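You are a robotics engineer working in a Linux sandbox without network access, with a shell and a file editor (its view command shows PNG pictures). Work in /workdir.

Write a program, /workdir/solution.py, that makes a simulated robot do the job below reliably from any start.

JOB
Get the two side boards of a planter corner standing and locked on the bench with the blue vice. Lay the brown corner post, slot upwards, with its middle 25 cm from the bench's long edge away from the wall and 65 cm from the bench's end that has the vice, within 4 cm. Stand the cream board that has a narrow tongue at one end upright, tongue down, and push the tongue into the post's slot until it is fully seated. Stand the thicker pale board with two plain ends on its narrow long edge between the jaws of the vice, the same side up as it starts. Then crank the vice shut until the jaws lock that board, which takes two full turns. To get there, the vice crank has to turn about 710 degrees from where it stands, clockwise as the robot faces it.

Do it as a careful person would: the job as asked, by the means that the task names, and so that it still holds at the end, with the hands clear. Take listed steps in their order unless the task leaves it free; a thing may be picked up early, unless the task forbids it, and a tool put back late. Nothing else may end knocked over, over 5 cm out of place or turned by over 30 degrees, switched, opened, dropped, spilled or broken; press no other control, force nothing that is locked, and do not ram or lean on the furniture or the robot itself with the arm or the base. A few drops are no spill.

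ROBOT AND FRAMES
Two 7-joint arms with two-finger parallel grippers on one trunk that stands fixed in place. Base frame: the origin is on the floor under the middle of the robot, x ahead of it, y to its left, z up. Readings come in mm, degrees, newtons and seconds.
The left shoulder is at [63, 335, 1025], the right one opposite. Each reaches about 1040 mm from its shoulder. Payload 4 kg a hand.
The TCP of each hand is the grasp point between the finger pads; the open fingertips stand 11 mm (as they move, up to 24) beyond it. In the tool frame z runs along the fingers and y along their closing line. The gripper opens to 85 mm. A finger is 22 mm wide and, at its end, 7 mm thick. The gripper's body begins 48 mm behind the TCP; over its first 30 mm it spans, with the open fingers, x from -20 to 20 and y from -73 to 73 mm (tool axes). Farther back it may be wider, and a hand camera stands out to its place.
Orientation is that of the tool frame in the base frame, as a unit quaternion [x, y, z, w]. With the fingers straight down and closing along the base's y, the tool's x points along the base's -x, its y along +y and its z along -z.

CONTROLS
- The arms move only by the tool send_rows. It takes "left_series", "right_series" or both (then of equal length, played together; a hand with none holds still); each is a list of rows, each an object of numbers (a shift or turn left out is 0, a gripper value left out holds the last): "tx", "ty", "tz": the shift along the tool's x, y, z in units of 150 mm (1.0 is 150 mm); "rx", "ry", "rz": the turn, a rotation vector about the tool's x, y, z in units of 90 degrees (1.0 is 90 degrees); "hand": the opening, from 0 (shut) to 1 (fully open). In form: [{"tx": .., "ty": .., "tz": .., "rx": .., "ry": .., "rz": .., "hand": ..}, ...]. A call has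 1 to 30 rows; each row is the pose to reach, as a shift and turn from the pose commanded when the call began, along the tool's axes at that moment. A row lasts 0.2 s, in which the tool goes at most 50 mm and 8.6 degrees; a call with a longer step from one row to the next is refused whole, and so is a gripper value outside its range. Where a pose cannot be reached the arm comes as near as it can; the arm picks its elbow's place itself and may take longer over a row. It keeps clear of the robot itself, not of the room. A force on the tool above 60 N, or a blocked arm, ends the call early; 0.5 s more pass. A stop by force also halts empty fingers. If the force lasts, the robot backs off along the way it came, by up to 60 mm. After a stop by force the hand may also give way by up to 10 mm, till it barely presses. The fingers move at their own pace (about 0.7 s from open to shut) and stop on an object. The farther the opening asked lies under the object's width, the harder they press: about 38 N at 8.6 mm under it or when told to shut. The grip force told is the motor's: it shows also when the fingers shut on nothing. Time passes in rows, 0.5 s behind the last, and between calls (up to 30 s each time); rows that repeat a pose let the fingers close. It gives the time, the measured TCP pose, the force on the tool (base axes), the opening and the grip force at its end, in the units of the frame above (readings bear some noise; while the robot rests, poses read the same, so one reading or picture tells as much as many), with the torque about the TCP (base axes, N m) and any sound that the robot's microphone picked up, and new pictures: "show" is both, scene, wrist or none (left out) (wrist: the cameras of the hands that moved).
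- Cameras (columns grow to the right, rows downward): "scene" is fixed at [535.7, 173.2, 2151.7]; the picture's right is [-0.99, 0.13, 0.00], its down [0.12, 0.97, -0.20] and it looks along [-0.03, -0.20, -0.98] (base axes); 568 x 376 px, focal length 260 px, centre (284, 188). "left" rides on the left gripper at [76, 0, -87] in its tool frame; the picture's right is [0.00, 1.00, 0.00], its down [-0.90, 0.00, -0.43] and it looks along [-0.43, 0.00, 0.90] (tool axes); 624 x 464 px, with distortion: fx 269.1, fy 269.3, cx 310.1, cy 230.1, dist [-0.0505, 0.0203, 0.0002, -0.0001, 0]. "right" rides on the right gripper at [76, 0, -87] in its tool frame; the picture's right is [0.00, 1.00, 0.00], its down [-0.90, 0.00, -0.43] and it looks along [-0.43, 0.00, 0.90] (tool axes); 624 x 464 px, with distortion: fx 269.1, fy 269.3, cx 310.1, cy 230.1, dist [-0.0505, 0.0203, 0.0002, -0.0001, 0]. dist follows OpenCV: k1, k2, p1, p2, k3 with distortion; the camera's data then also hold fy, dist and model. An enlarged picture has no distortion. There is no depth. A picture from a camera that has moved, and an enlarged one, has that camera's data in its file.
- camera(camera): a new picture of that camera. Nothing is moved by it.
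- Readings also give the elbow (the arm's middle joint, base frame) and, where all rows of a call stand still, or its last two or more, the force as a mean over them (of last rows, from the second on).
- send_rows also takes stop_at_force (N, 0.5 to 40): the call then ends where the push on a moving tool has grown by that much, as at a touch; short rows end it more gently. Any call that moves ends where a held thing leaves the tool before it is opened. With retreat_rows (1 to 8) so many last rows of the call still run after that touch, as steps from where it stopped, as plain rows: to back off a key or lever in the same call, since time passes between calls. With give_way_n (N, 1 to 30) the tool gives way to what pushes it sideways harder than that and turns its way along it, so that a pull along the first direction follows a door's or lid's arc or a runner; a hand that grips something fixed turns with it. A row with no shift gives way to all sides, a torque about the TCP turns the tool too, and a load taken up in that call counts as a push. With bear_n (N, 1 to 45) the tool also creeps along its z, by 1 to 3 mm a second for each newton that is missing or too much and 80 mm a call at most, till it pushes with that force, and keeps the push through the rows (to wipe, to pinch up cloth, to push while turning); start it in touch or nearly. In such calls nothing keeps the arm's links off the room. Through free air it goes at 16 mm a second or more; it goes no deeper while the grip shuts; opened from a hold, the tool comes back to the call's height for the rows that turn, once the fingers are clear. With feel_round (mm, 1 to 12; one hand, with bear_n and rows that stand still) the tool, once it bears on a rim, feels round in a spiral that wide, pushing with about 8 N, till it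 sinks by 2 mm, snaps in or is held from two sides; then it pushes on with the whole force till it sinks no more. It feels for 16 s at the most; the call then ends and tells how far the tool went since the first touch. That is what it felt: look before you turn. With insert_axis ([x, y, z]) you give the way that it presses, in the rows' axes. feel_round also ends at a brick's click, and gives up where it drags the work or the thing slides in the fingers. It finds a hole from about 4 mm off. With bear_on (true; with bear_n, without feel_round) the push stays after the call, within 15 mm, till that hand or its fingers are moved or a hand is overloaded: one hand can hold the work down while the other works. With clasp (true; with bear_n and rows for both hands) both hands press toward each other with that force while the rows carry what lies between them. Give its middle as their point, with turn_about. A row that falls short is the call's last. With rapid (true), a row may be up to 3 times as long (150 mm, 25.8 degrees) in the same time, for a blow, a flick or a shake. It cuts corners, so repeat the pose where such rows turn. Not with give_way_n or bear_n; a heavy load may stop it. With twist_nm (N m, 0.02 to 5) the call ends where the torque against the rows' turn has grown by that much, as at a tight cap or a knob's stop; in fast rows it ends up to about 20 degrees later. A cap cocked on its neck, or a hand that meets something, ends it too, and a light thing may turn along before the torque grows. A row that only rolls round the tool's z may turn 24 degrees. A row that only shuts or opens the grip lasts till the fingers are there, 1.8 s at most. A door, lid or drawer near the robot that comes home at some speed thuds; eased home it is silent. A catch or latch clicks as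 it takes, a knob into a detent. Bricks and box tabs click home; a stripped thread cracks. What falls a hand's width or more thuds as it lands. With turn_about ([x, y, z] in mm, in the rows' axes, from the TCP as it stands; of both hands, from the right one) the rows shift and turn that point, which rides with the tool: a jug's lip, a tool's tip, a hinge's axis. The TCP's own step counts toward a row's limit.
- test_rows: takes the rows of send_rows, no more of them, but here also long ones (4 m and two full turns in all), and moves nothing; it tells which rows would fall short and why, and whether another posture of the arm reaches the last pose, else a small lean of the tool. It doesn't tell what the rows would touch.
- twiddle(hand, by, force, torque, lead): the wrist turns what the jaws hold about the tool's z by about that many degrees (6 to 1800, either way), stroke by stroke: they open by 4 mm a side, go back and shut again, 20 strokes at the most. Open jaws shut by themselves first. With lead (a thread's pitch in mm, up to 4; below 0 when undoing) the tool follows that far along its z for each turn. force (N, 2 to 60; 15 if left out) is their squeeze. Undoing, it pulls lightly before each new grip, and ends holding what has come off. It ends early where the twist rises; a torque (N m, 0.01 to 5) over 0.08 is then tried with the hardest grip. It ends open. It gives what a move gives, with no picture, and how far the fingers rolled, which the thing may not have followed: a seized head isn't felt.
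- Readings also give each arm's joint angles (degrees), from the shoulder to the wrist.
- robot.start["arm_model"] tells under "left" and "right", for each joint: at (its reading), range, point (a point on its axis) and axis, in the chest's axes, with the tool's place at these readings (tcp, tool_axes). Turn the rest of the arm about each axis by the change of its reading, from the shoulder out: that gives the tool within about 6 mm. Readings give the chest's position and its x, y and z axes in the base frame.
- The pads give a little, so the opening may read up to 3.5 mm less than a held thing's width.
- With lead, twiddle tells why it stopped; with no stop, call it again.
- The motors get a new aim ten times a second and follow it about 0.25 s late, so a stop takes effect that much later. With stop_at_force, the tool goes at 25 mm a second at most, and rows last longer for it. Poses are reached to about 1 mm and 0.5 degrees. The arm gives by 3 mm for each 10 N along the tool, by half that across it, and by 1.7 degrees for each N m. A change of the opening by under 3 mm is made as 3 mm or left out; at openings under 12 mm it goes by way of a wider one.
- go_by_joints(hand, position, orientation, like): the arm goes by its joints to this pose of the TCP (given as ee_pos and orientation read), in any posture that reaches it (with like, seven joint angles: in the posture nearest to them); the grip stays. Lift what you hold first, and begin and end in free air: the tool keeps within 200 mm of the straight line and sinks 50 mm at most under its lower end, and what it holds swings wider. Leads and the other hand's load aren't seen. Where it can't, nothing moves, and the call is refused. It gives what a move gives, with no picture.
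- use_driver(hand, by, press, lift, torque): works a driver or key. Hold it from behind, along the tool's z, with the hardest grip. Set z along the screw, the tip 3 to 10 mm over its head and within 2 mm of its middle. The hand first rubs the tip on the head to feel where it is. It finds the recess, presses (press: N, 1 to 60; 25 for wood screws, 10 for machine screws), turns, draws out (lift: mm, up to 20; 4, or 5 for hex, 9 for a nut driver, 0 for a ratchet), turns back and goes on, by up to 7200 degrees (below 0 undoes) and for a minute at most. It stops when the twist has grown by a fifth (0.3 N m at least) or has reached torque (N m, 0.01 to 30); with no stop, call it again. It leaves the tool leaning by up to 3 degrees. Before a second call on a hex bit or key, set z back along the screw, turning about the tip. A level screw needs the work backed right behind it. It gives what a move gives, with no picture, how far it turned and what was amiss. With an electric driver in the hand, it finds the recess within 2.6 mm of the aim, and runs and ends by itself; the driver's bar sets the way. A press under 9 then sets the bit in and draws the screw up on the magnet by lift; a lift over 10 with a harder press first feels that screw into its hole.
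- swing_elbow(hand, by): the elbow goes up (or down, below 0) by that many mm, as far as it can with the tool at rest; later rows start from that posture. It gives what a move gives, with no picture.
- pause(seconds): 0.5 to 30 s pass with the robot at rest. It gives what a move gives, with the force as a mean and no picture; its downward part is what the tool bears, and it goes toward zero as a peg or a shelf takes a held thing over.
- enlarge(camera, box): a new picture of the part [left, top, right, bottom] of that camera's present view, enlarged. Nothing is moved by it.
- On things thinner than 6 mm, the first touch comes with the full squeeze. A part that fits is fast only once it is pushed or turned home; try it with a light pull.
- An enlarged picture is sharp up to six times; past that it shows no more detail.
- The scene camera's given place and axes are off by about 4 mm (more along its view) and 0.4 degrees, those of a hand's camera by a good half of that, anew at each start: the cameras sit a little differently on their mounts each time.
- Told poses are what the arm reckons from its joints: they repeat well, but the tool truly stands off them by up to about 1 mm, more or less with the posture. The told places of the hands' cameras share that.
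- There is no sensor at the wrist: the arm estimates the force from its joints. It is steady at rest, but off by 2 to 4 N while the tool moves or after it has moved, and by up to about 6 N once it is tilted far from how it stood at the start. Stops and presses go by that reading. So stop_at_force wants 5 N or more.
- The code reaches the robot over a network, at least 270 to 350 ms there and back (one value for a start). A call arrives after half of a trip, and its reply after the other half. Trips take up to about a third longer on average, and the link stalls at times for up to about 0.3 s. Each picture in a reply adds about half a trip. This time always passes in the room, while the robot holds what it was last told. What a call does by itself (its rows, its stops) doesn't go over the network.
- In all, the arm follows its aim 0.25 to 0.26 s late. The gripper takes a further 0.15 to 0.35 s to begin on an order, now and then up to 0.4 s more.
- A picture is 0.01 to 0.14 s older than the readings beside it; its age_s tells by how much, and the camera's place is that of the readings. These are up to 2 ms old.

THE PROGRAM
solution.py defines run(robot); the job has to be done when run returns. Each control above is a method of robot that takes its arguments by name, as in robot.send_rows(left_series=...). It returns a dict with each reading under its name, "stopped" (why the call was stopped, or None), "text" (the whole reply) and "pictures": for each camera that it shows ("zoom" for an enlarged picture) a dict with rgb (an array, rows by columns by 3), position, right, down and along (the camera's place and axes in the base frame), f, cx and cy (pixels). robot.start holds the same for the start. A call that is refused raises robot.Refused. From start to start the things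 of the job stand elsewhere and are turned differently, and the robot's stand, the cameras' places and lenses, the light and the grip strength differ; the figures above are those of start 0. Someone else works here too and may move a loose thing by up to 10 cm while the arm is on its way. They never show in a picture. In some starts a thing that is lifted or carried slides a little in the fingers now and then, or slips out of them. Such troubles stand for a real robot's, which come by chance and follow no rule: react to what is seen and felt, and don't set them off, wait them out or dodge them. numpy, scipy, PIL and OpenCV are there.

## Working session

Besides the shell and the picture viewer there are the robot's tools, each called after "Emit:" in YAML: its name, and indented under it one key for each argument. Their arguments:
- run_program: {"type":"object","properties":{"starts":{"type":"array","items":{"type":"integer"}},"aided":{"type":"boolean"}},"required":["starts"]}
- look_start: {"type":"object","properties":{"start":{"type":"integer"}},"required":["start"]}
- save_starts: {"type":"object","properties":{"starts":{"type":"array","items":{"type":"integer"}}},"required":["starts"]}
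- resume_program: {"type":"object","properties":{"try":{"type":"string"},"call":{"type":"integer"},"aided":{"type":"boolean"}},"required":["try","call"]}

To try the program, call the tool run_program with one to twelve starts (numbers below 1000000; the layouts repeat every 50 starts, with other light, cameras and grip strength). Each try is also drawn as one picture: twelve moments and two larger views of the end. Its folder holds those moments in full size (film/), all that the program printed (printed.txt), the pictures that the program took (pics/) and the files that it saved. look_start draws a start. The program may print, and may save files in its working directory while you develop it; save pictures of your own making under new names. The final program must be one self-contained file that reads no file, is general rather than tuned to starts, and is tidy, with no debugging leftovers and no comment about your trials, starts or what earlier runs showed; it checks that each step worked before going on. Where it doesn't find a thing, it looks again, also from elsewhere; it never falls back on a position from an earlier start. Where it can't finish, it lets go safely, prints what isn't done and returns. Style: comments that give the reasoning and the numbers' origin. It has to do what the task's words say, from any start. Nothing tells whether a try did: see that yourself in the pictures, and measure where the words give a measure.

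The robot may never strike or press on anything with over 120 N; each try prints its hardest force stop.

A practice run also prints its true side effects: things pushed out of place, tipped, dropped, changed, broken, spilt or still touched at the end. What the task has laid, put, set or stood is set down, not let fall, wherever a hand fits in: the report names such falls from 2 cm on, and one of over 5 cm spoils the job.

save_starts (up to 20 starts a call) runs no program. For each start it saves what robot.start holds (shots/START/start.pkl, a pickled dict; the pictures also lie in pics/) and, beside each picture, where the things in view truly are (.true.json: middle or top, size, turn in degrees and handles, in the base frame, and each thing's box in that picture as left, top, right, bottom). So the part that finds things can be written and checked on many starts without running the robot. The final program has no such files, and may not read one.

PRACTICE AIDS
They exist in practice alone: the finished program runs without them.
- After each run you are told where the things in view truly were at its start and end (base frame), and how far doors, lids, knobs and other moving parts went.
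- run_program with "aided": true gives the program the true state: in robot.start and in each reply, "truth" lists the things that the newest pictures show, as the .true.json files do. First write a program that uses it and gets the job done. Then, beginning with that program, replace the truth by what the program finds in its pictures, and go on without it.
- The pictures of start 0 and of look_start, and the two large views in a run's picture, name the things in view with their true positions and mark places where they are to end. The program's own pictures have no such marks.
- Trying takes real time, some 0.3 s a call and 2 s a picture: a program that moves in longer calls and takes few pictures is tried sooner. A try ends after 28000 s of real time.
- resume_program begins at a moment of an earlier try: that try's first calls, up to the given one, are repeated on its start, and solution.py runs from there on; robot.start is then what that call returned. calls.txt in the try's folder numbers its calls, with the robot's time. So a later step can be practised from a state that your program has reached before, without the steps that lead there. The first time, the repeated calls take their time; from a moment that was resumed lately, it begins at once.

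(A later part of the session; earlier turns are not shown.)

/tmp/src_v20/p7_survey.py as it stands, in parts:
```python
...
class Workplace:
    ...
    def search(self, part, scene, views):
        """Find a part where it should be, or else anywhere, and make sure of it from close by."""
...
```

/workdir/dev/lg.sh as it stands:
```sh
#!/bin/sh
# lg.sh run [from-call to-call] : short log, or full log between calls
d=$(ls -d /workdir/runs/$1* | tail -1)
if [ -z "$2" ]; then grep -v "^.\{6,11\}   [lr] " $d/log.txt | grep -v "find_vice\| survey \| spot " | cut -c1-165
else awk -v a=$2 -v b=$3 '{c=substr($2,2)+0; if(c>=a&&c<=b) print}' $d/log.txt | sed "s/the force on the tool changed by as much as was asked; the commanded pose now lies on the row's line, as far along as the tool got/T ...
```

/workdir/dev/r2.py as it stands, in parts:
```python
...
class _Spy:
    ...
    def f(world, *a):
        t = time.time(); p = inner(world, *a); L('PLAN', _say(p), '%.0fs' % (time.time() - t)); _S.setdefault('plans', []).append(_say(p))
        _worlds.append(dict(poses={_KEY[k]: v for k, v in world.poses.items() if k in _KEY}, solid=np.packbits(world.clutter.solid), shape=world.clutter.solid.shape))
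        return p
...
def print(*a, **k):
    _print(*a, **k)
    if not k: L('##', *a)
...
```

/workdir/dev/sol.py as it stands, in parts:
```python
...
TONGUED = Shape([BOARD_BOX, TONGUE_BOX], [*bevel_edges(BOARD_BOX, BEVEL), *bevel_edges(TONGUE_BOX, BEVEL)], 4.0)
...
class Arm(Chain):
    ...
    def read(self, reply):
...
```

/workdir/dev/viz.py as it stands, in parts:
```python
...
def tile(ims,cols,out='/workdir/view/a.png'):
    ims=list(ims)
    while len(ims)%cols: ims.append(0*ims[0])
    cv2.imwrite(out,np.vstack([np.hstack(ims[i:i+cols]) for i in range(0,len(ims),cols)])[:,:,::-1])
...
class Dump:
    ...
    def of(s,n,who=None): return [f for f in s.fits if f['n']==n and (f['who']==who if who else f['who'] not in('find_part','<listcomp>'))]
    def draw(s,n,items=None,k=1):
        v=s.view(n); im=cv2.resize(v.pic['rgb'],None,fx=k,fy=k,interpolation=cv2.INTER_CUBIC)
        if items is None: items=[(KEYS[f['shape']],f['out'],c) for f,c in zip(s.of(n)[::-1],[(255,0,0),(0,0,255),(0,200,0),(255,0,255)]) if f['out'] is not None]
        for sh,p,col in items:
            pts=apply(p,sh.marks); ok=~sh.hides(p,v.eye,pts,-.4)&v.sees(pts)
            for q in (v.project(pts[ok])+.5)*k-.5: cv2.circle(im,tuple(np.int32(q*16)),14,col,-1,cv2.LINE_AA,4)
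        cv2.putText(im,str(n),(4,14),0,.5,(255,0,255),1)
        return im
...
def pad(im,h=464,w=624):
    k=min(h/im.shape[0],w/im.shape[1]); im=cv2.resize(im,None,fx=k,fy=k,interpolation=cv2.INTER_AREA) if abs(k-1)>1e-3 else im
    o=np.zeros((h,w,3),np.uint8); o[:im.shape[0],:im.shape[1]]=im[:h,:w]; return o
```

Emit:
run_program:
  starts: [13,14,15,16,17,18,19,20,21]
  aided: true

```text
start 13: the program ran to its end; ended at 357 s after 120 calls; force stops 0; side effects: none; picture: runs/023_start13/film.png
truly, at the start (base frame, mm): mortised post middle [426.0, 429.0, 882.0], turned -144.0 degrees; joinery bench top top [233.0, 940.0, 850.0], turned -45.0 degrees; tenoned rail middle [26.0, 760.0, 865.0], turned -27.0 degrees; mortise top [426.0, 429.0, 875.0], turned -144.0 degrees; door rail middle [700.0, 522.0, 885.0], turned 44.0 degrees; vice jaws top [612.0, 216.0, 900.0], turned -45.0 degrees; vice crank middle [480.0, 84.0, 974.0], turned to 0.0 degrees (shut 0.0, open 1800.0); vice jaw middle [577.0, 181.0, 930.0], slid to 0.0 (shut 0.0, open 50.0)
truly, at the end (base frame, mm): mortised post middle [393.0, 603.0, 882.0], turned -165.0 degrees; joinery bench top top [233.0, 940.0, 850.0], turned -45.0 degrees; tenoned rail middle [393.0, 602.0, 976.0], turned 98.0 degrees; mortise top [393.0, 603.0, 875.0], turned -165.0 degrees; door rail middle [620.0, 223.0, 935.0], turned -45.0 degrees; vice crank middle [477.0, 88.0, 974.0], turned to 714.1 degrees (shut 0.0, open 1800.0)
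truly, parts that move: vice crank turns from 0 (shut) to 1800 (open) degrees: 0 at the start, 0 to 714.1 on the way, 714.1 at the end; vice jaw slides from 0 (shut) to 50 (open) mm: 0 at the start, 0 to 19.8 on the way, 19.8 at the end; radio tuning knob turns from 0 (shut) to 270 (open) degrees: 0 at the start, 0 to 0 on the way, 0 at the end; radio volume knob turns from 0 (shut) to 270 (open) degrees: 0 at the start, 0 to 0 on the way, 0 at the end; wax warmer switch turns from 0 (shut) to 90 (open) degrees: 0 at the start, 0 to 0 on the way, 0 at the end; disc drawer slides from 0 (shut) to 359 (open) mm: 0 at the start, 0 to 0 on the way, 0 at the end
The job is done.
pobL1.1 t0 x0 h0 | toSL1.1 t35 x-15 h139 | plVL1.6 t15 x-3 h84 | crank left 0.5 [0.42, -0.0, -0.91] sim 356 s, 120 calls, 29 pics

start 14: the program ran to its end; ended at 568 s after 185 calls; force stops 0; side effects: none; picture: runs/023_start14/film.png
truly, at the start (base frame, mm): mortised post middle [532.0, -249.0, 882.0], turned -102.0 degrees; joinery bench top top [780.0, 250.0, 850.0], turned -90.0 degrees; tenoned rail middle [577.0, 416.0, 865.0], turned -143.0 degrees; mortise top [532.0, -249.0, 875.0], turned -102.0 degrees; door rail middle [822.0, -106.0, 885.0], turned 130.0 degrees; vice jaws top [536.0, -530.0, 900.0], turned -90.0 degrees; vice crank middle [349.0, -530.0, 974.0], turned to 0.0 degrees (shut 0.0, open 1800.0); vice jaw middle [486.0, -530.0, 930.0], slid to 0.0 (shut 0.0, open 50.0)
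truly, at the end (base frame, mm): mortised post middle [655.0, -100.0, 882.0], turned -105.0 degrees; joinery bench top top [780.0, 250.0, 850.0], turned -90.0 degrees; tenoned rail middle [655.0, -100.0, 976.0], turned -60.0 degrees; mortise top [655.0, -100.0, 875.0], turned -105.0 degrees; door rail middle [545.0, -531.0, 935.0], turned 90.0 degrees; vice jaws top [536.0, -530.0, 900.0], turned -90.0 degrees; vice crank middle [349.0, -525.0, 974.0], turned to 714.0 degrees (shut 0.0, open 1800.0)
truly, parts that move: vice crank turns from 0 (shut) to 1800 (open) degrees: 0 at the start, 0 to 714 on the way, 714 at the end; vice jaw slides from 0 (shut) to 50 (open) mm: 0 at the start, 0 to 19.8 on the way, 19.8 at the end; wax warmer switch turns from 0 (shut) to 90 (open) degrees: 0 at the start, 0 to 0 on the way, 0 at the end; radio volume knob turns from 0 (shut) to 270 (open) degrees: 0 at the start, 0 to 0 on the way, 0 at the end; radio tuning knob turns from 0 (shut) to 270 (open) degrees: 0 at the start, 0 to 0 on the way, 0 at the end
Trying again: the right hand was stopped (stopped in row 2 (right hand): the held thing left the tool; the commanded pose is now the measured one).
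The job is done.
plbL2.6 t-45 x8 h0 | pobR4.1 t0 x0 h0 | tobL2.7 t0 x0 h0 | toSL1.1 t35 x-15 h129 | plVR0.8 t0 x0 h45 | plVR0.9 t0 x0 h44 | crank right 0.8 [0.42, 0.58, -0.69] sim 567 s, 185 calls, 37 pics

start 15: the program ran to its end; ended at 471 s after 163 calls; force stops 0; side effects: none; picture: runs/023_start15/film.png
truly, at the start (base frame, mm): mortised post middle [554.0, 4.0, 882.0], turned 91.0 degrees; tenoned rail middle [560.0, 294.0, 865.0], turned -163.0 degrees; mortise top [554.0, 4.0, 875.0], turned 91.0 degrees; door rail middle [799.0, 133.0, 885.0], turned -164.0 degrees; vice jaws top [586.0, -280.0, 900.0], turned -90.0 degrees; vice crank middle [399.0, -280.0, 974.0], turned to 0.0 degrees (shut 0.0, open 1800.0); vice jaw middle [536.0, -280.0, 930.0], slid to 0.0 (shut 0.0, open 50.0)
truly, at the end (base frame, mm): mortised post middle [702.0, 154.0, 882.0], turned 30.0 degrees; tenoned rail middle [702.0, 154.0, 976.0], turned 13.0 degrees; door rail middle [596.0, -279.0, 935.0], turned -90.0 degrees; vice crank middle [399.0, -275.0, 974.0], turned to 714.1 degrees (shut 0.0, open 1800.0)
truly, parts that move: vice crank turns from 0 (shut) to 1800 (open) degrees: 0 at the start, 0 to 714.1 on the way, 714.1 at the end; vice jaw slides from 0 (shut) to 50 (open) mm: 0 at the start, 0 to 19.8 on the way, 19.8 at the end; radio volume knob turns from 0 (shut) to 270 (open) degrees: 0 at the start, 0 to 0 on the way, 0 at the end; radio tuning knob turns from 0 (shut) to 270 (open) degrees: 0 at the start, 0 to 0 on the way, 0 at the end
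The job is done.
plbR2.7 t45 x-8 h0 | pobR5.0 t30 x-1 h0 | tobL1.7 t0 x0 h0 | toSL0.9 t35 x-15 h139 | plVR1.6 t30 x-5 h60 | crank left 0.6 [0.42, -0.31, -0.85] sim 470 s, 163 calls, 31 pics

start 16: the program ran to its end; ended at 677 s after 234 calls; force stops 0; side effects: none; picture: runs/023_start16/film.png
truly, at the start (base frame, mm): mortised post middle [597.0, -126.0, 882.0], turned -11.0 degrees; joinery bench top top [830.0, 500.0, 850.0], turned -90.0 degrees; tenoned rail middle [697.0, 363.0, 865.0], turned 89.0 degrees; mortise top [597.0, -126.0, 875.0], turned -11.0 degrees; door rail middle [879.0, 158.0, 885.0], turned -121.0 degrees; vice jaws top [586.0, -280.0, 900.0], turned -90.0 degrees; vice crank middle [399.0, -280.0, 974.0], turned to 0.0 degrees (shut 0.0, open 1800.0); vice jaw middle [536.0, -280.0, 930.0], slid to 0.0 (shut 0.0, open 50.0)
truly, at the end (base frame, mm): mortised post middle [706.0, 152.0, 882.0], turned 30.0 degrees; joinery bench top top [830.0, 500.0, 850.0], turned -90.0 degrees; tenoned rail middle [705.0, 152.0, 976.0], turned -9.0 degrees; door rail middle [596.0, -276.0, 935.0], turned 90.0 degrees; vice crank middle [399.0, -275.0, 974.0], turned to 714.3 degrees (shut 0.0, open 1800.0)
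truly, parts that move: vice crank turns from 0 (shut) to 1800 (open) degrees: 0 at the start, 0 to 714.3 on the way, 714.3 at the end; vice jaw slides from 0 (shut) to 50 (open) mm: 0 at the start, 0 to 19.8 on the way, 19.8 at the end; radio volume knob turns from 0 (shut) to 270 (open) degrees: 0 at the start, 0 to 0 on the way, 0 at the end; radio tuning knob turns from 0 (shut) to 270 (open) degrees: 0 at the start, 0 to 0 on the way, 0 at the end
Trying again: the plain board is not where it was.
The job is done.
plbR6.7 t45 x-123 drag h0 | plbL2.2 t15 x-3 h0 | plbL2.1 t30 x-5 h0 | pobL3.9 t0 x75 drag h0 | toSL1.1 t25 x-14 h130 | tobL3.6 t30 x-4 h1 | toSL0.9 t35 x-15 h139 | plVR1.2 t-15 x3 h60 | crank left 0.6 [0.42, -0.31, -0.85] sim 676 s, 234 calls, 49 pics

start 17: the program ran to its end; ended at 703 s after 211 calls; force stops 0; side effects: none; picture: runs/023_start17/film.png
truly, at the start (base frame, mm): mortised post middle [562.0, 24.0, 882.0], turned -2.0 degrees; joinery bench top top [830.0, 500.0, 850.0], turned -90.0 degrees; tenoned rail middle [685.0, 222.0, 865.0], turned 24.0 degrees; mortise top [562.0, 24.0, 875.0], turned -2.0 degrees; door rail middle [873.0, -35.0, 885.0], turned -79.0 degrees; vice jaws top [586.0, -280.0, 900.0], turned -90.0 degrees; vice crank middle [399.0, -280.0, 974.0], turned to 0.0 degrees (shut 0.0, open 1800.0); vice jaw middle [536.0, -280.0, 930.0], slid to 0.0 (shut 0.0, open 50.0)
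truly, at the end (base frame, mm): mortised post middle [710.0, 146.0, 882.0], turned 45.0 degrees; tenoned rail middle [709.0, 146.0, 976.0], turned -9.0 degrees; door rail middle [596.0, -279.0, 935.0], turned -90.0 degrees; vice crank middle [399.0, -275.0, 974.0], turned to 714.2 degrees (shut 0.0, open 1800.0)
truly, parts that move: vice crank turns from 0 (shut) to 1800 (open) degrees: 0 at the start, 0 to 714.2 on the way, 714.2 at the end; vice jaw slides from 0 (shut) to 50 (open) mm: 0 at the start, 0 to 19.8 on the way, 19.8 at the end; radio tuning knob turns from 0 (shut) to 270 (open) degrees: 0 at the start, 0 to 0 on the way, 0 at the end; radio volume knob turns from 0 (shut) to 270 (open) degrees: 0 at the start, 0 to 0 on the way, 0 at the end; wax warmer switch turns from 0 (shut) to 90 (open) degrees: 0 at the start, 0 to 0 on the way, 0 at the end
Trying again: the plain board is not where it was.
Trying again: the plain board is not where it was.
Trying again: the plain board is not where it was.
The job is done.
plbR7.7 t30 x-5 l35 h2 | plbR9.0 t-33 x5 l45 h8 | plbR9.9 t33 x-5 l45 h68 | plbL10.0 t-33 x5 l-45 h68 | tobL1.3 t15 x-2 h0 | pobL2.2 t15 x0 h0 | toSL1.2 t35 x-15 h141 | plVR1.2 t30 x-5 h60 | crank left 0.6 [0.42, -0.31, -0.85] sim 702 s, 211 calls, 45 pics

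start 18: the program ran to its end; ended at 602 s after 187 calls; force stops 0; side effects: none; picture: runs/023_start18/film.png
truly, at the start (base frame, mm): mortised post middle [252.0, 520.0, 882.0], turned 47.0 degrees; joinery bench top top [198.0, 905.0, 850.0], turned -45.0 degrees; tenoned rail middle [63.0, 760.0, 865.0], turned -135.0 degrees; mortise top [252.0, 520.0, 875.0], turned 47.0 degrees; door rail middle [513.0, 714.0, 885.0], turned -45.0 degrees; vice jaws top [577.0, 181.0, 900.0], turned -45.0 degrees; vice crank middle [445.0, 49.0, 974.0], turned to 0.0 degrees (shut 0.0, open 1800.0); vice jaw middle [542.0, 146.0, 930.0], slid to 0.0 (shut 0.0, open 50.0)
truly, at the end (base frame, mm): mortised post middle [354.0, 571.0, 882.0], turned -15.0 degrees; joinery bench top top [198.0, 905.0, 850.0], turned -45.0 degrees; tenoned rail middle [354.0, 571.0, 976.0], turned -154.0 degrees; mortise top [354.0, 571.0, 875.0], turned -15.0 degrees; door rail middle [583.0, 189.0, 935.0], turned 135.0 degrees; vice crank middle [441.0, 52.0, 974.0], turned to 714.1 degrees (shut 0.0, open 1800.0)
truly, parts that move: vice crank turns from 0 (shut) to 1800 (open) degrees: 0 at the start, 0 to 714.1 on the way, 714.1 at the end; vice jaw slides from 0 (shut) to 50 (open) mm: 0 at the start, 0 to 19.8 on the way, 19.8 at the end; wax warmer switch turns from 0 (shut) to 90 (open) degrees: 0 at the start, 0 to 0 on the way, 0 at the end; radio volume knob turns from 0 (shut) to 270 (open) degrees: 0 at the start, 0 to 0 on the way, 0 at the end; radio tuning knob turns from 0 (shut) to 270 (open) degrees: 0 at the start, 0 to 0 on the way, 0 at the end
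Trying again: the plain board is not where it was.
Trying again: the left hand was stopped (stopped in row 6 (left hand): the held thing left the tool; the commanded pose is now the measured one).
Trying again: the left arm can't make that way with the tongued board.
The job is done.
plbL1.9 t0 x-100 drag h0 | pobL9.8 t0 x0 h0 | plbL0.8 t0 x0 h0 | tobL1.7 t0 x0 h0 | tobL1.7 t0 x0 h0 | toSL2.0 t35 x-15 h143 | plVL1.5 t0 x0 h59 | crank left 0.5 [0.42, -0.0, -0.91] sim 602 s, 187 calls, 44 pics

start 19: the program ran to its end; ended at 564 s after 193 calls; force stops 0; side effects: none; picture: runs/023_start19/film.png
truly, at the start (base frame, mm): mortised post middle [606.0, -42.0, 882.0], turned -51.0 degrees; tenoned rail middle [755.0, 221.0, 865.0], turned 162.0 degrees; mortise top [606.0, -42.0, 875.0], turned -51.0 degrees; door rail middle [936.0, -202.0, 885.0], turned 1.0 degrees; vice jaws top [636.0, -330.0, 900.0], turned -90.0 degrees; vice crank middle [449.0, -330.0, 974.0], turned to 0.0 degrees (shut 0.0, open 1800.0); vice jaw middle [586.0, -330.0, 930.0], slid to 0.0 (shut 0.0, open 50.0)
truly, at the end (base frame, mm): mortised post middle [753.0, 99.0, 882.0], turned -15.0 degrees; tenoned rail middle [753.0, 99.0, 976.0], turned 70.0 degrees; mortise top [753.0, 99.0, 875.0], turned -15.0 degrees; door rail middle [646.0, -332.0, 935.0], turned 90.0 degrees; vice jaws top [636.0, -330.0, 900.0], turned -90.0 degrees; vice crank middle [449.0, -325.0, 974.0], turned to 714.0 degrees (shut 0.0, open 1800.0)
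truly, parts that move: vice crank turns from 0 (shut) to 1800 (open) degrees: 0 at the start, 0 to 714 on the way, 714 at the end; vice jaw slides from 0 (shut) to 50 (open) mm: 0 at the start, 0 to 19.8 on the way, 19.8 at the end; radio volume knob turns from 0 (shut) to 270 (open) degrees: 0 at the start, 0 to 0 on the way, 0 at the end; radio tuning knob turns from 0 (shut) to 270 (open) degrees: 0 at the start, 0 to 0 on the way, 0 at the end; wax warmer switch turns from 0 (shut) to 90 (open) degrees: 0 at the start, 0 to 0 on the way, 0 at the end
Trying again: the right hand was stopped (stopped in row 3 (right hand): the held thing left the tool; the commanded pose is now the measured one).
The job is done.
pobL4.7 t-15 x0 h0 | tobL6.0 t0 x30 h60 | tobL2.9 t15 x-2 h60 | toSR1.1 t25 x-14 h131 | toSR0.8 t35 x-15 h137 | plVR2.7 t45 x-8 h85 | crank left 0.6 [0.42, -0.31, -0.85] sim 564 s, 193 calls, 39 pics

start 20: the program ran to its end; ended at 691 s after 241 calls; force stops 0; side effects: none; picture: runs/023_start20/film.png
truly, at the start (base frame, mm): mortised post middle [211.0, 514.0, 882.0], turned -39.0 degrees; joinery bench top top [233.0, 940.0, 850.0], turned -45.0 degrees; tenoned rail middle [131.0, 812.0, 865.0], turned -145.0 degrees; mortise top [211.0, 514.0, 875.0], turned -39.0 degrees; door rail middle [602.0, 655.0, 885.0], turned 101.0 degrees; vice jaws top [612.0, 216.0, 900.0], turned -45.0 degrees; vice crank middle [480.0, 84.0, 974.0], turned to 0.0 degrees (shut 0.0, open 1800.0)
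truly, at the end (base frame, mm): mortised post middle [391.0, 606.0, 882.0], turned 1.0 degrees; joinery bench top top [233.0, 940.0, 850.0], turned -45.0 degrees; tenoned rail middle [391.0, 606.0, 976.0], turned -4.0 degrees; mortise top [391.0, 606.0, 875.0], turned 1.0 degrees; door rail middle [618.0, 225.0, 935.0], turned -45.0 degrees; vice crank middle [477.0, 88.0, 974.0], turned to 714.4 degrees (shut 0.0, open 1800.0)
truly, parts that move: vice crank turns from 0 (shut) to 1800 (open) degrees: 0 at the start, 0 to 714.4 on the way, 714.4 at the end; vice jaw slides from 0 (shut) to 50 (open) mm: 0 at the start, 0 to 19.8 on the way, 19.8 at the end; wax warmer switch turns from 0 (shut) to 90 (open) degrees: 0 at the start, 0 to 0 on the way, 0 at the end; radio volume knob turns from 0 (shut) to 270 (open) degrees: 0 at the start, 0 to 0 on the way, 0 at the end; radio tuning knob turns from 0 (shut) to 270 (open) degrees: 0 at the start, 0 to 0 on the way, 0 at the end
Trying again: the left arm can't make that way with the tongued board.
Trying again: the tongued board is not where it was.
Trying again: the left arm can't make that way with the tongued board.
Trying again: the left hand was stopped (stopped in row 3 (left hand): the held thing left the tool; the commanded pose is now the measured one).
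The job is done.
pobL4.7 t0 x0 h0 | tobL2.1 t15 x-2 h0 | tobL2.1 t-15 x2 h0 | tobL1.8 t0 x0 h0 | tobL1.8 t0 x0 h0 | toSL1.0 t35 x-15 h141 | toSL1.4 t45 x-16 h143 | plVL1.8 t0 x0 h60 | crank left 0.5 [0.42, -0.0, -0.91] sim 690 s, 241 calls, 50 pics

start 21: the program ran to its end; ended at 363 s after 142 calls; force stops 0; side effects: none; picture: runs/023_start21/film.png
truly, at the start (base frame, mm): mortised post middle [332.0, 528.0, 882.0], turned -157.0 degrees; joinery bench top top [233.0, 940.0, 850.0], turned -45.0 degrees; tenoned rail middle [-1.0, 746.0, 865.0], turned 112.0 degrees; mortise top [332.0, 528.0, 875.0], turned -157.0 degrees; door rail middle [590.0, 769.0, 885.0], turned -53.0 degrees; vice jaws top [612.0, 216.0, 900.0], turned -45.0 degrees; vice crank middle [480.0, 84.0, 974.0], turned to 0.0 degrees (shut 0.0, open 1800.0); vice jaw middle [577.0, 181.0, 930.0], slid to 0.0 (shut 0.0, open 50.0)
truly, at the end (base frame, mm): mortised post middle [393.0, 601.0, 882.0], turned -120.0 degrees; joinery bench top top [233.0, 940.0, 850.0], turned -45.0 degrees; tenoned rail middle [393.0, 601.0, 976.0], turned 28.0 degrees; door rail middle [622.0, 221.0, 935.0], turned -45.0 degrees; vice jaws top [612.0, 216.0, 900.0], turned -45.0 degrees; vice crank middle [477.0, 88.0, 974.0], turned to 714.1 degrees (shut 0.0, open 1800.0)
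truly, parts that move: vice crank turns from 0 (shut) to 1800 (open) degrees: 0 at the start, 0 to 714.1 on the way, 714.1 at the end; vice jaw slides from 0 (shut) to 50 (open) mm: 0 at the start, 0 to 19.8 on the way, 19.8 at the end; radio volume knob turns from 0 (shut) to 270 (open) degrees: 0 at the start, 0 to 0 on the way, 0 at the end; radio tuning knob turns from 0 (shut) to 270 (open) degrees: 0 at the start, 0 to 0 on the way, 0 at the end; wax warmer switch turns from 0 (shut) to 90 (open) degrees: 0 at the start, 0 to 0 on the way, 0 at the end
The job is done.
plbL6.5 t27 x-5 l25 h0 | pobL2.0 t0 x0 h0 | toSL1.8 t25 x-14 h130 | plVL0.8 t0 x0 h30 | crank left 0.5 [0.42, -0.0, -0.91] sim 362 s, 142 calls, 26 pics
```

```bash
cd /workdir/dev; cat /tmp/reg.txt | tail -n 4; sh lg.sh 023_start16 | awk '{c=substr($2,2)+0; if(c>95&&c<190) print}'; echo; sh lg.sh 023_start17 | head -30
```

```text
36  | plbL1.8 t30 h0 | pobL4.5 t15 h0 | tobL4.0 t-15 h0 | toSL0.9 t35 h138 | plVR1.4 t15 h60 97s
37  | plbR5.5 t45 drag h0 | pobL5.0 t30 h0 | tobL6.2 t-30 drag h0 | tobL1.1 t0 h0 | toSL1.3 t35 h141 | plVR1.9 t45 h60 65s
38  | plbL2.6 t-15 h30 | pobL4.3 t0 h0 | tobL1.4 t0 h0 | toSL1.3 t25 h135 | plVL1.0 t-15 h60 12s
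39  | pobL4.6 t0 h0 | tobL0.8 t0 h0 | toSL3.0 t45 h142 | plVL2.8 t-15 h90 29s
  321 c97 fit 22 track post sup 0.94 ends 0.89 by [-3.3  1.6  0. ] [ 0.   0.  -0.6] err [1.5 0.3 0.5] yaw 0.3 tilt 0/0.0
  332 c101 PLAN toSL1.1 t25 x-14 h130 0s
  353 c106 fit 24 track tongued sup 0.80 ends 0.88 by [2.3 0.9 0. ] [0. 0. 0.] err [1.4 1.1 0. ] yaw -0.2 tilt 0/0.0
  359 c110 fit 25 track tongued sup 0.81 ends 0.87 by [-0. -0.  0.] [ 0.  0. -0.] err [1.4 1.1 0. ] yaw -0.3 tilt 0/0.0
  365 c113 fit 26 take tongued sup 0.83 ends 0.73 by [-0.7  0.2  0. ] [0. 0. 0.] err [1.2 0.4 0. ] yaw -0.2 tilt 0/0.0
  371 c116 fit 27 see_held tongued sup 0.76 ends 0.69 by [-0.  0. -1.] [-0.   0.1  0. ] err [ 1.3 -0.7 -0.9] yaw 50.3 tilt 90/89.6
  374 c119 fit 28 see_held tongued sup 0.79 ends 0.69 by [0.1 0.  0.1] [ 0.  -0.1 -0. ] err [ 0.5 -1.  -1. ] yaw -23.7 tilt 90/89.9
  374 c119 fit 28 see_slot slot sup 0.90 ends 0.95 by [ 1.4 -1.4  0. ] [0. 0. 1.] err [-0.4  0.9  0.5] yaw 1.3 tilt 0/0.0
  376 c121 fit 29 see_held tongued sup 0.69 ends 0.65 by [-0.1  0.  -0.8] [-0.  -0.7 -0. ] err [ 1.5 -2.  -0.3] yaw -86.8 tilt 90/89.2
  376 c121 fit 29 see_slot slot sup 0.93 ends 0.93 by [-0.   0.3  0. ] [ 0.   0.  -0.2] err [-0.3  0.6  0.5] yaw 1.1 tilt 0/0.0
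  389 c127 fit 30 track tongued sup 0.71 ends 0.71 by [ 0.  -0.7 -6.3] [ 0.3  0.  -0. ] err [ 4.5 -5.5  0. ] yaw -48.2 tilt 90/90.0
  401 c131 PLAN tobL3.6 t30 x-4 h1 16s
  431 c136 fit 32 track tongued sup 0.74 ends 0.83 by [ 0.  -0.3  0.2] [-2.1 -0.   0. ] err [ 1.3 -1.4  0.3] yaw -48.2 tilt 90/89.6
  438 c140 fit 33 track tongued sup 0.74 ends 0.81 by [ 0.  -0.2  0.1] [ 0.  0. -0.] err [ 1.4 -1.3  0.3] yaw -48.2 tilt 90/89.6
  460 c149 fit 34 track tongued sup 0.78 ends 0.67 by [-0.1 -0.2  0. ] [0.  0.  0.5] err [ 0.6 -0.8  0. ] yaw 0.3 tilt 0/0.0
  473 c153 PLAN toSL0.9 t35 x-15 h139 1s
  494 c158 fit 36 track tongued sup 0.79 ends 0.82 by [ 1.8 -0.4  0. ] [ 0.   0.  -0.1] err [2.2 0.1 0. ] yaw 0.1 tilt 0/0.0
  500 c162 fit 37 track tongued sup 0.82 ends 0.90 by [-0.6 -0.1  0. ] [ 0.   0.  -0.1] err [ 1.8 -0.3  0. ] yaw 0.1 tilt 0/0.0
  506 c165 fit 38 take tongued sup 0.89 ends 0.87 by [ 0.5 -0.3  0. ] [ 0.  0. -0.] err [ 1.4 -0.3  0. ] yaw 0.0 tilt 0/0.0
  513 c168 fit 39 see_held tongued sup 0.71 ends 0.81 by [-0.5  0.  -0.6] [ 0.  -0.8  0. ] err [ 0.9 -0.7 -0.1] yaw 39.1 tilt 90/88.8
  516 c171 fit 40 see_held tongued sup 0.71 ends 0.81 by [ 0.2  0.  -0.4] [ 0.  -0.5 -0. ] err [ 1.4 -1.7 -0.8] yaw -18.9 tilt 91/89.3
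  516 c171 fit 40 see_slot slot sup 0.84 ends 0.88 by [ 0.1 -0.9  0. ] [0.  0.  0.4] err [0.2 0.3 0.5] yaw 0.5 tilt 0/0.0
  518 c173 fit 41 see_held tongued sup 0.70 ends 0.80 by [ 0.   0.  -0.1] [-0.  0.  0.] err [ 1.6 -1.7 -0.7] yaw 6.6 tilt 91/90.0
  518 c173 fit 41 see_slot slot sup 0.88 ends 0.93 by [-0.5  0.   0. ] [0. 0. 0.] err [0.6 0.5 0.5] yaw 0.5 tilt 0/0.0
  533 c180 fit 42 track tongued sup 0.63 ends 0.27 by [ 0.  -0.3 -0.4] [-3.4  0.   0. ] err [ 2.  -0.7  0. ] yaw -47.0 tilt 90/90.0
  544 c184 PLAN plVR1.2 t-15 x3 h60 0s
  565 c188 fit 44 track plain sup 0.83 ends 0.84 by [ 1.8 -0.6  0. ] [0.  0.  0.1] err [-0.3 -2.6  0. ] yaw -0.1 tilt 0/0.0

   57 c15 PLAN plbR7.7 t30 x-5 l35 h2 6s
   84 c20 fit 6 track plain sup 0.29 ends 0.08 by [ 1.4 -6.5  0. ] [0.  0.  1.2] err [-40.   -9.9   0. ] yaw 0.6 tilt 0/0.0
   84 c20 ## Trying again: the plain board is not where it was.
  114 c31 fit 8 track plain sup 0.91 ends 0.93 by [0.1 2.1 0. ] [-0.  -0.   0.5] err [ 3.8 -3.7  0. ] yaw -0.3 tilt 0/0.0
  114 c31 PLAN plbR9.0 t-33 x5 l45 h8 14s
  161 c36 fit 11 track plain sup 0.74 ends 0.44 by [-0.1 -1.  -0. ] [ 0.   0.  -0.1] err [ 2.8 -3.8  0. ] yaw -0.4 tilt 0/0.0
  161 c36 ## Trying again: the plain board is not where it was.
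  192 c47 fit 13 track plain sup 0.91 ends 0.92 by [ 0.7 -1.1 -0. ] [0.  0.  0.4] err [ 3.4 -2.8  0. ] yaw -0.2 tilt 0/0.0
  192 c47 PLAN plbR9.9 t33 x-5 l45 h68 21s
  244 c52 fit 16 track plain sup 0.75 ends 0.41 by [-0.5  1.6 -0. ] [0.  0.  0.1] err [ 1.9 -3.6  0. ] yaw -0.1 tilt 0/0.0
  244 c52 ## Trying again: the plain board is not where it was.
  275 c63 fit 18 track plain sup 0.91 ends 0.93 by [ 0.5 -1.1 -0. ] [ 0.   0.  -0.2] err [ 3.8 -3.5  0. ] yaw -0.2 tilt 0/0.0
  275 c63 PLAN plbL10.0 t-33 x5 l-45 h68 13s
  332 c69 fit 21 track plain sup 0.88 ends 0.86 by [3.  2.2 0. ] [-0.  -0.   0.1] err [ 1.1 -1.1  0. ] yaw -0.0 tilt 0/0.0
  338 c73 fit 22 track plain sup 0.90 ends 0.88 by [-0.8 -0.3 -0. ] [-0.  -0.   0.1] err [ 1.5 -1.9  0. ] yaw 0.1 tilt 0/0.0
  361 c83 fit 23 track plain sup 0.79 ends 0.94 by [-1.6  0.1  0. ] [ 0.   0.  -0.2] err [ 0.4 -1.1  0. ] yaw -0.4 tilt 0/0.0
  373 c87 PLAN tobL1.3 t15 x-2 h0 2s
  395 c92 fit 25 track tongued sup 0.78 ends 0.79 by [0.1 0.1 0. ] [ 0.   0.  -0.1] err [0.5 1.4 0. ] yaw 0.4 tilt 0/0.0
  401 c96 fit 26 track tongued sup 0.76 ends 0.74 by [0.3 0.1 0. ] [ 0.  0. -0.] err [0.7 1.6 0. ] yaw 0.4 tilt 0/0.0
  419 c105 fit 27 track tongued sup 0.78 ends 0.80 by [1.7 0.4 0. ] [0. 0. 0.] err [-0.2  1.4  0. ] yaw -0.5 tilt 0/0.0
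  429 c109 PLAN pobL2.2 t15 x0 h0 12s
  463 c114 fit 29 track post sup 0.90 ends 0.90 by [-1.  -0.9  0. ] [0. 0. 0.] err [-0.6 -0.4  0.5] yaw -0.2 tilt 0/0.0
  469 c118 fit 30 track post sup 0.85 ends 0.92 by [-0.2 -0.2  0. ] [0. 0. 0.] err [-0.8 -0.6  0.5] yaw -0.1 tilt 0/0.0
  487 c127 fit 31 track post sup 0.88 ends 0.96 by [0.3 0.1 0. ] [ 0.   0.  -0.4] err [-0.6 -0.5  0.5] yaw -0.5 tilt 0/0.0
  499 c131 PLAN toSL1.2 t35 x-15 h141 1s
  520 c136 fit 33 track tongued sup 0.78 ends 0.84 by [0.5 0.  0. ] [0.  0.  0.1] err [0.3 1.6 0. ] yaw -0.4 tilt 0/0.0
  525 c140 fit 34 track tongued sup 0.79 ends 0.88 by [-0.1 -0.   0. ] [ 0.   0.  -0.1] err [0.2 1.6 0. ] yaw -0.5 tilt 0/0.0
  532 c143 fit 35 take tongued sup 0.85 ends 0.84 by [ 0.4 -1.   0. ] [ 0.   0.  -0.1] err [1.  0.8 0. ] yaw 0.4 tilt 0/0.0
  539 c146 fit 36 see_held tongued sup 0.74 ends 0.80 by [-0.9 -0.  -0.5] [-0.  -0.6  0. ] err [ 0.8 -1.   1. ] yaw 65.2 tilt 90/89.3
  543 c149 fit 37 see_held tongued sup 0.77 ends 0.81 by [-0.   0.  -0.4] [-0.  -0.5  0. ] err [ 0.4 -0.5  0.9] yaw 27.7 tilt 91/89.6
```

```bash
cd /workdir/dev; cat > st.py <<'E'
import re,glob,sys,numpy as np
rows=[]
for d in sorted(sum((glob.glob('/workdir/runs/'+a+'*') for a in sys.argv[1:]),[])):
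    try: L=open(d+'/log.txt').read().split('\n')
    except: continue
    for l in L:
        m=re.search(r'fit (\d+) track (\w+) sup ([\d.]+) ends ([\d.na]+) .* err \[([^\]]*)\] yaw (\S+) tilt (\w+)',l)
        if m: rows.append((d[-11:],int(m[1]),m[2],float(m[3]),float(m[4]),np.linalg.norm(np.array(m[5].split(),float)),m[7]))
print(len(rows))
for r in rows:
    if r[5]>5 or r[3]<.62 or r[4]<.55: print(r[0],r[1],r[2],r[3],r[4],'%.1f'%r[5],r[6])
E
python3 st.py 017 018 019 020 022 023; sh lg.sh 023_start18 | grep -B3 -A1 "can't"; sh lg.sh 023_start20 | grep -B2 -A1 "can't"; grep -h "^.\{6,11\} test" ../runs/023*/log.txt
```

```text
528
/018_start2 15 tongued 0.7 0.54 1.1 0
/018_start2 24 tongued 0.5 0.2 1.1 90
/018_start2 52 plain 0.41 0.36 113.4 90
/018_start3 18 tongued 0.19 0.12 61.5 0
/018_start3 41 tongued 0.51 0.43 1.0 90
/018_start4 20 tongued 0.61 0.2 1.3 90
/018_start4 30 plain 0.68 0.46 2.4 0
/018_start6 15 plain 0.15 0.12 63.8 0
/020_start2 7 plain 0.06 0.07 68.5 0
/020_start2 35 tongued 0.57 0.35 1.1 90
/020_start3 31 tongued 0.63 0.38 0.5 90
/020_start6 19 tongued 0.56 0.33 3.0 90
/020_start8 20 tongued 0.4 0.38 35.4 23
/020_start8 23 tongued 0.4 0.38 35.6 23
/020_start8 26 tongued 0.4 0.37 35.6 23
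/020_start8 29 tongued 0.41 0.37 35.4 23
/020_start8 32 tongued 0.4 0.35 35.3 23
/020_start8 35 tongued 0.41 0.38 35.4 23
/020_start8 39 tongued 0.24 0.36 35.8 23
/020_start8 42 tongued 0.41 0.38 35.4 23
/020_start8 46 tongued 0.23 0.34 35.6 23
/020_start8 49 tongued 0.4 0.36 35.4 23
/020_start8 52 tongued 0.41 0.37 35.5 23
/020_start8 55 tongued 0.4 0.38 35.6 23
/020_start8 59 tongued 0.2 0.28 36.9 23
/020_start9 7 plain 0.74 0.0 1.3 0
/020_start9 11 plain 0.71 0.0 0.9 0
/020_start9 15 plain 0.73 0.0 1.1 0
/020_start9 19 plain 0.74 0.0 1.4 0
/020_start9 23 plain 0.76 0.0 1.3 0
/020_start9 27 plain 0.69 0.0 1.2 0
/020_start9 31 plain 0.74 0.0 1.3 0
/020_start9 35 plain 0.7 0.0 1.2 0
/020_start9 39 plain 0.68 0.0 1.2 0
/020_start9 43 plain 0.74 0.0 1.3 0
/020_start9 47 plain 0.69 0.0 1.6 0
/020_start9 51 plain 0.74 0.0 1.3 0
/020_start9 55 plain 0.73 0.0 1.6 0
/020_start9 59 plain 0.78 0.0 1.2 0
/020_start9 63 plain 0.76 0.0 1.4 0
/020_start9 67 plain 0.75 0.0 1.4 0
022_start10 7 plain 0.32 0.05 87.8 0
022_start11 7 plain 0.07 0.07 96.8 0
022_start11 21 tongued 0.61 0.51 0.8 90
022_start11 25 plain 0.6 0.6 1.9 0
022_start12 17 post 0.88 0.48 0.6 0
022_start12 48 plain 0.57 0.55 0.4 0
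/022_start2 20 tongued 0.6 0.22 1.2 90
/022_start8 11 tongued 0.08 0.13 94.6 0
/022_start8 28 tongued 0.53 0.42 9.5 90
/022_start8 29 tongued 0.62 0.67 11.1 90
023_start13 19 tongued 0.51 0.15 0.1 90
023_start14 24 tongued 0.68 0.38 1.1 90
023_start14 34 plain 0.57 0.66 0.8 0
023_start15 24 tongued 0.6 0.0 1.8 90
023_start16 11 plain 0.34 nan 80.1 0
023_start16 30 tongued 0.71 0.71 7.1 90
023_start16 42 tongued 0.63 0.27 2.1 90
023_start17 6 plain 0.29 0.08 41.2 0
023_start17 8 plain 0.91 0.93 5.3 0
023_start17 11 plain 0.74 0.44 4.7 0
023_start17 16 plain 0.75 0.41 4.1 0
023_start17 18 plain 0.91 0.93 5.2 0
023_start17 38 tongued 0.63 0.52 1.3 90
023_start18 7 plain 0.17 0.03 54.8 0
023_start18 37 tongued 0.68 0.42 0.7 90
023_start18 41 plain 0.6 0.73 0.6 0
023_start19 32 tongued 0.6 0.23 2.2 90
023_start20 16 tongued 0.12 0.05 82.8 0
023_start21 19 tongued 0.58 0.52 1.0 90
023_start21 23 plain 0.6 0.71 1.1 0
  246 c74 fit 19 track plain sup 0.84 ends 0.92 by [-0.1 -0.1  0. ] [0. 0. 0.] err [ 0.2 -0.2  0. ] yaw 0.2 tilt 0/0.0
  246 c74 PLAN tobL1.7 t0 x0 h0 12s
  290 c78 fit 22 track tongued sup 0.82 ends 0.88 by [ 0.9 -0.1  0. ] [0.  0.  0.2] err [ 0.2 -0.5  0. ] yaw -0.1 tilt 0/0.0
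  290 c78 ## Trying again: the left arm can't make that way with the tongued board.
  314 c89 fit 24 track tongued sup 0.96 ends 0.93 by [0.3 0.  0. ] [ 0.  -0.  -0.5] err [0.9 0.  0. ] yaw -0.0 tilt 0/0.0
  114 c38 PLAN tobL2.1 t15 x-2 h0 12s
  140 c43 fit 10 track tongued sup 0.75 ends 0.76 by [-1.3 -0.6  0. ] [0. 0. 0.] err [-1.2  0.8  0. ] yaw 0.2 tilt 0/0.0
  140 c43 ## Trying again: the left arm can't make that way with the tongued board.
  170 c58 fit 12 track tongued sup 0.95 ends 0.93 by [0.  0.2 0. ] [ 0.   0.  -0.6] err [-1.6 -0.6  0. ] yaw 0.0 tilt 0/0.0
--
  288 c88 fit 21 track tongued sup 0.81 ends 0.85 by [-1.4 -1.3 -0. ] [-0.   0.  -0.1] err [-0.9  0.9  0. ] yaw -0.0 tilt 0/0.0
  288 c89 test left hand would fall short: row 12, 13 (row 12: joint 6, 7 at its end (1 is at the shoulder); short by 2.0 mm and 87.0 degrees; another posture of the
  288 c89 ## Trying again: the left arm can't make that way with the tongued board.
  318 c104 fit 23 track tongued sup 0.97 ends 0.95 by [ 0.8 -0.   0. ] [ 0.   0.  -0.4] err [-1.5 -0.5  0. ] yaw -0.0 tilt 0/0.0
  288 c89 test left hand would fall short: row 12, 13 (row 12: joint 6, 7 at its end (1 is at the shoulder); short by 2.0 mm and 87.0 degrees; another posture of the arm reaches the last pose)
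```

```bash
cd /workdir/dev; sh lg.sh 022_start8 | awk '{c=substr($2,2)+0; if(c>85&&c<130) print}'; cat > t25.py <<'E'
from viz import *
ims=[]
for run,n in (('022_start8',28),('022_start8',29),('023_start16',30),('023_start13',19)):
    D=Dump(run); f=D.of(n,'track')[0]
    ims.append(pad(D.draw(n,[(TONGUED,f['pose'],(0,0,255)),(TONGUED,f['out'],(255,0,0))])))
tile(ims,2)
E
python3 t25.py
```

```text
  267 c88 fit 20 track tongued sup 0.77 ends 0.78 by [ 0.4 -0.1  0. ] [ 0.  0. -0.] err [1.5 0.6 0. ] yaw 0.2 tilt 0/0.0
  272 c92 fit 21 track tongued sup 0.77 ends 0.83 by [-0.2 -0.3  0. ] [0.  0.  0.1] err [1.7 0.3 0. ] yaw 0.3 tilt 0/0.0
  278 c95 fit 22 take tongued sup 0.80 ends 0.79 by [0.1 0.1 0. ] [0. 0. 0.] err [0.6 0.5 0. ] yaw 0.3 tilt 0/0.0
  286 c98 fit 23 see_held tongued sup 0.80 ends 0.77 by [-0.5 -0.  -0.4] [-0.  -0.4 -0. ] err [ 0.6 -1.1 -0.3] yaw -33.7 tilt 89/89.0
  289 c101 fit 24 see_held tongued sup 0.80 ends 0.79 by [-0.1  0.  -0.3] [-0.  -0.8 -0. ] err [ 1.2 -1.   0.1] yaw 16.2 tilt 91/89.6
  289 c101 fit 24 see_slot slot sup 0.99 ends 0.89 by [-0.8  0.5  0. ] [0.  0.  0.1] err [ 0.3 -0.3  0.5] yaw 0.2 tilt 0/0.0
  291 c103 fit 25 see_held tongued sup 0.80 ends 0.81 by [ 0. -0. -0.] [0. 0. 0.] err [ 0.9 -1.6  0.3] yaw 2.2 tilt 91/90.0
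  291 c103 fit 25 see_slot slot sup 0.99 ends 0.94 by [-0.1 -0.1  0. ] [ 0.  0. -0.] err [ 0.2 -0.4  0.5] yaw 0.2 tilt 0/0.0
  305 c109 fit 26 track tongued sup 0.75 ends 0.66 by [0.  0.4 5.2] [ 6.9  0.  -0. ] err [-0.2  4.8  0. ] yaw 24.3 tilt 90/90.0
  316 c113 PLAN tobL3.2 t30 x-4 h1 26s
  354 c118 fit 28 track tongued sup 0.53 ends 0.42 by [-0.1 -1.1  3.9] [0.8 0.  0. ] err [2.  7.8 5. ] yaw 32.5 tilt 90/88.8
  361 c122 fit 29 track tongued sup 0.62 ends 0.67 by [ 0.  -3.4  1.7] [-0.5 -0.  -0. ] err [ 1.3 10.4  3.7] yaw 19.6 tilt 90/89.2
```

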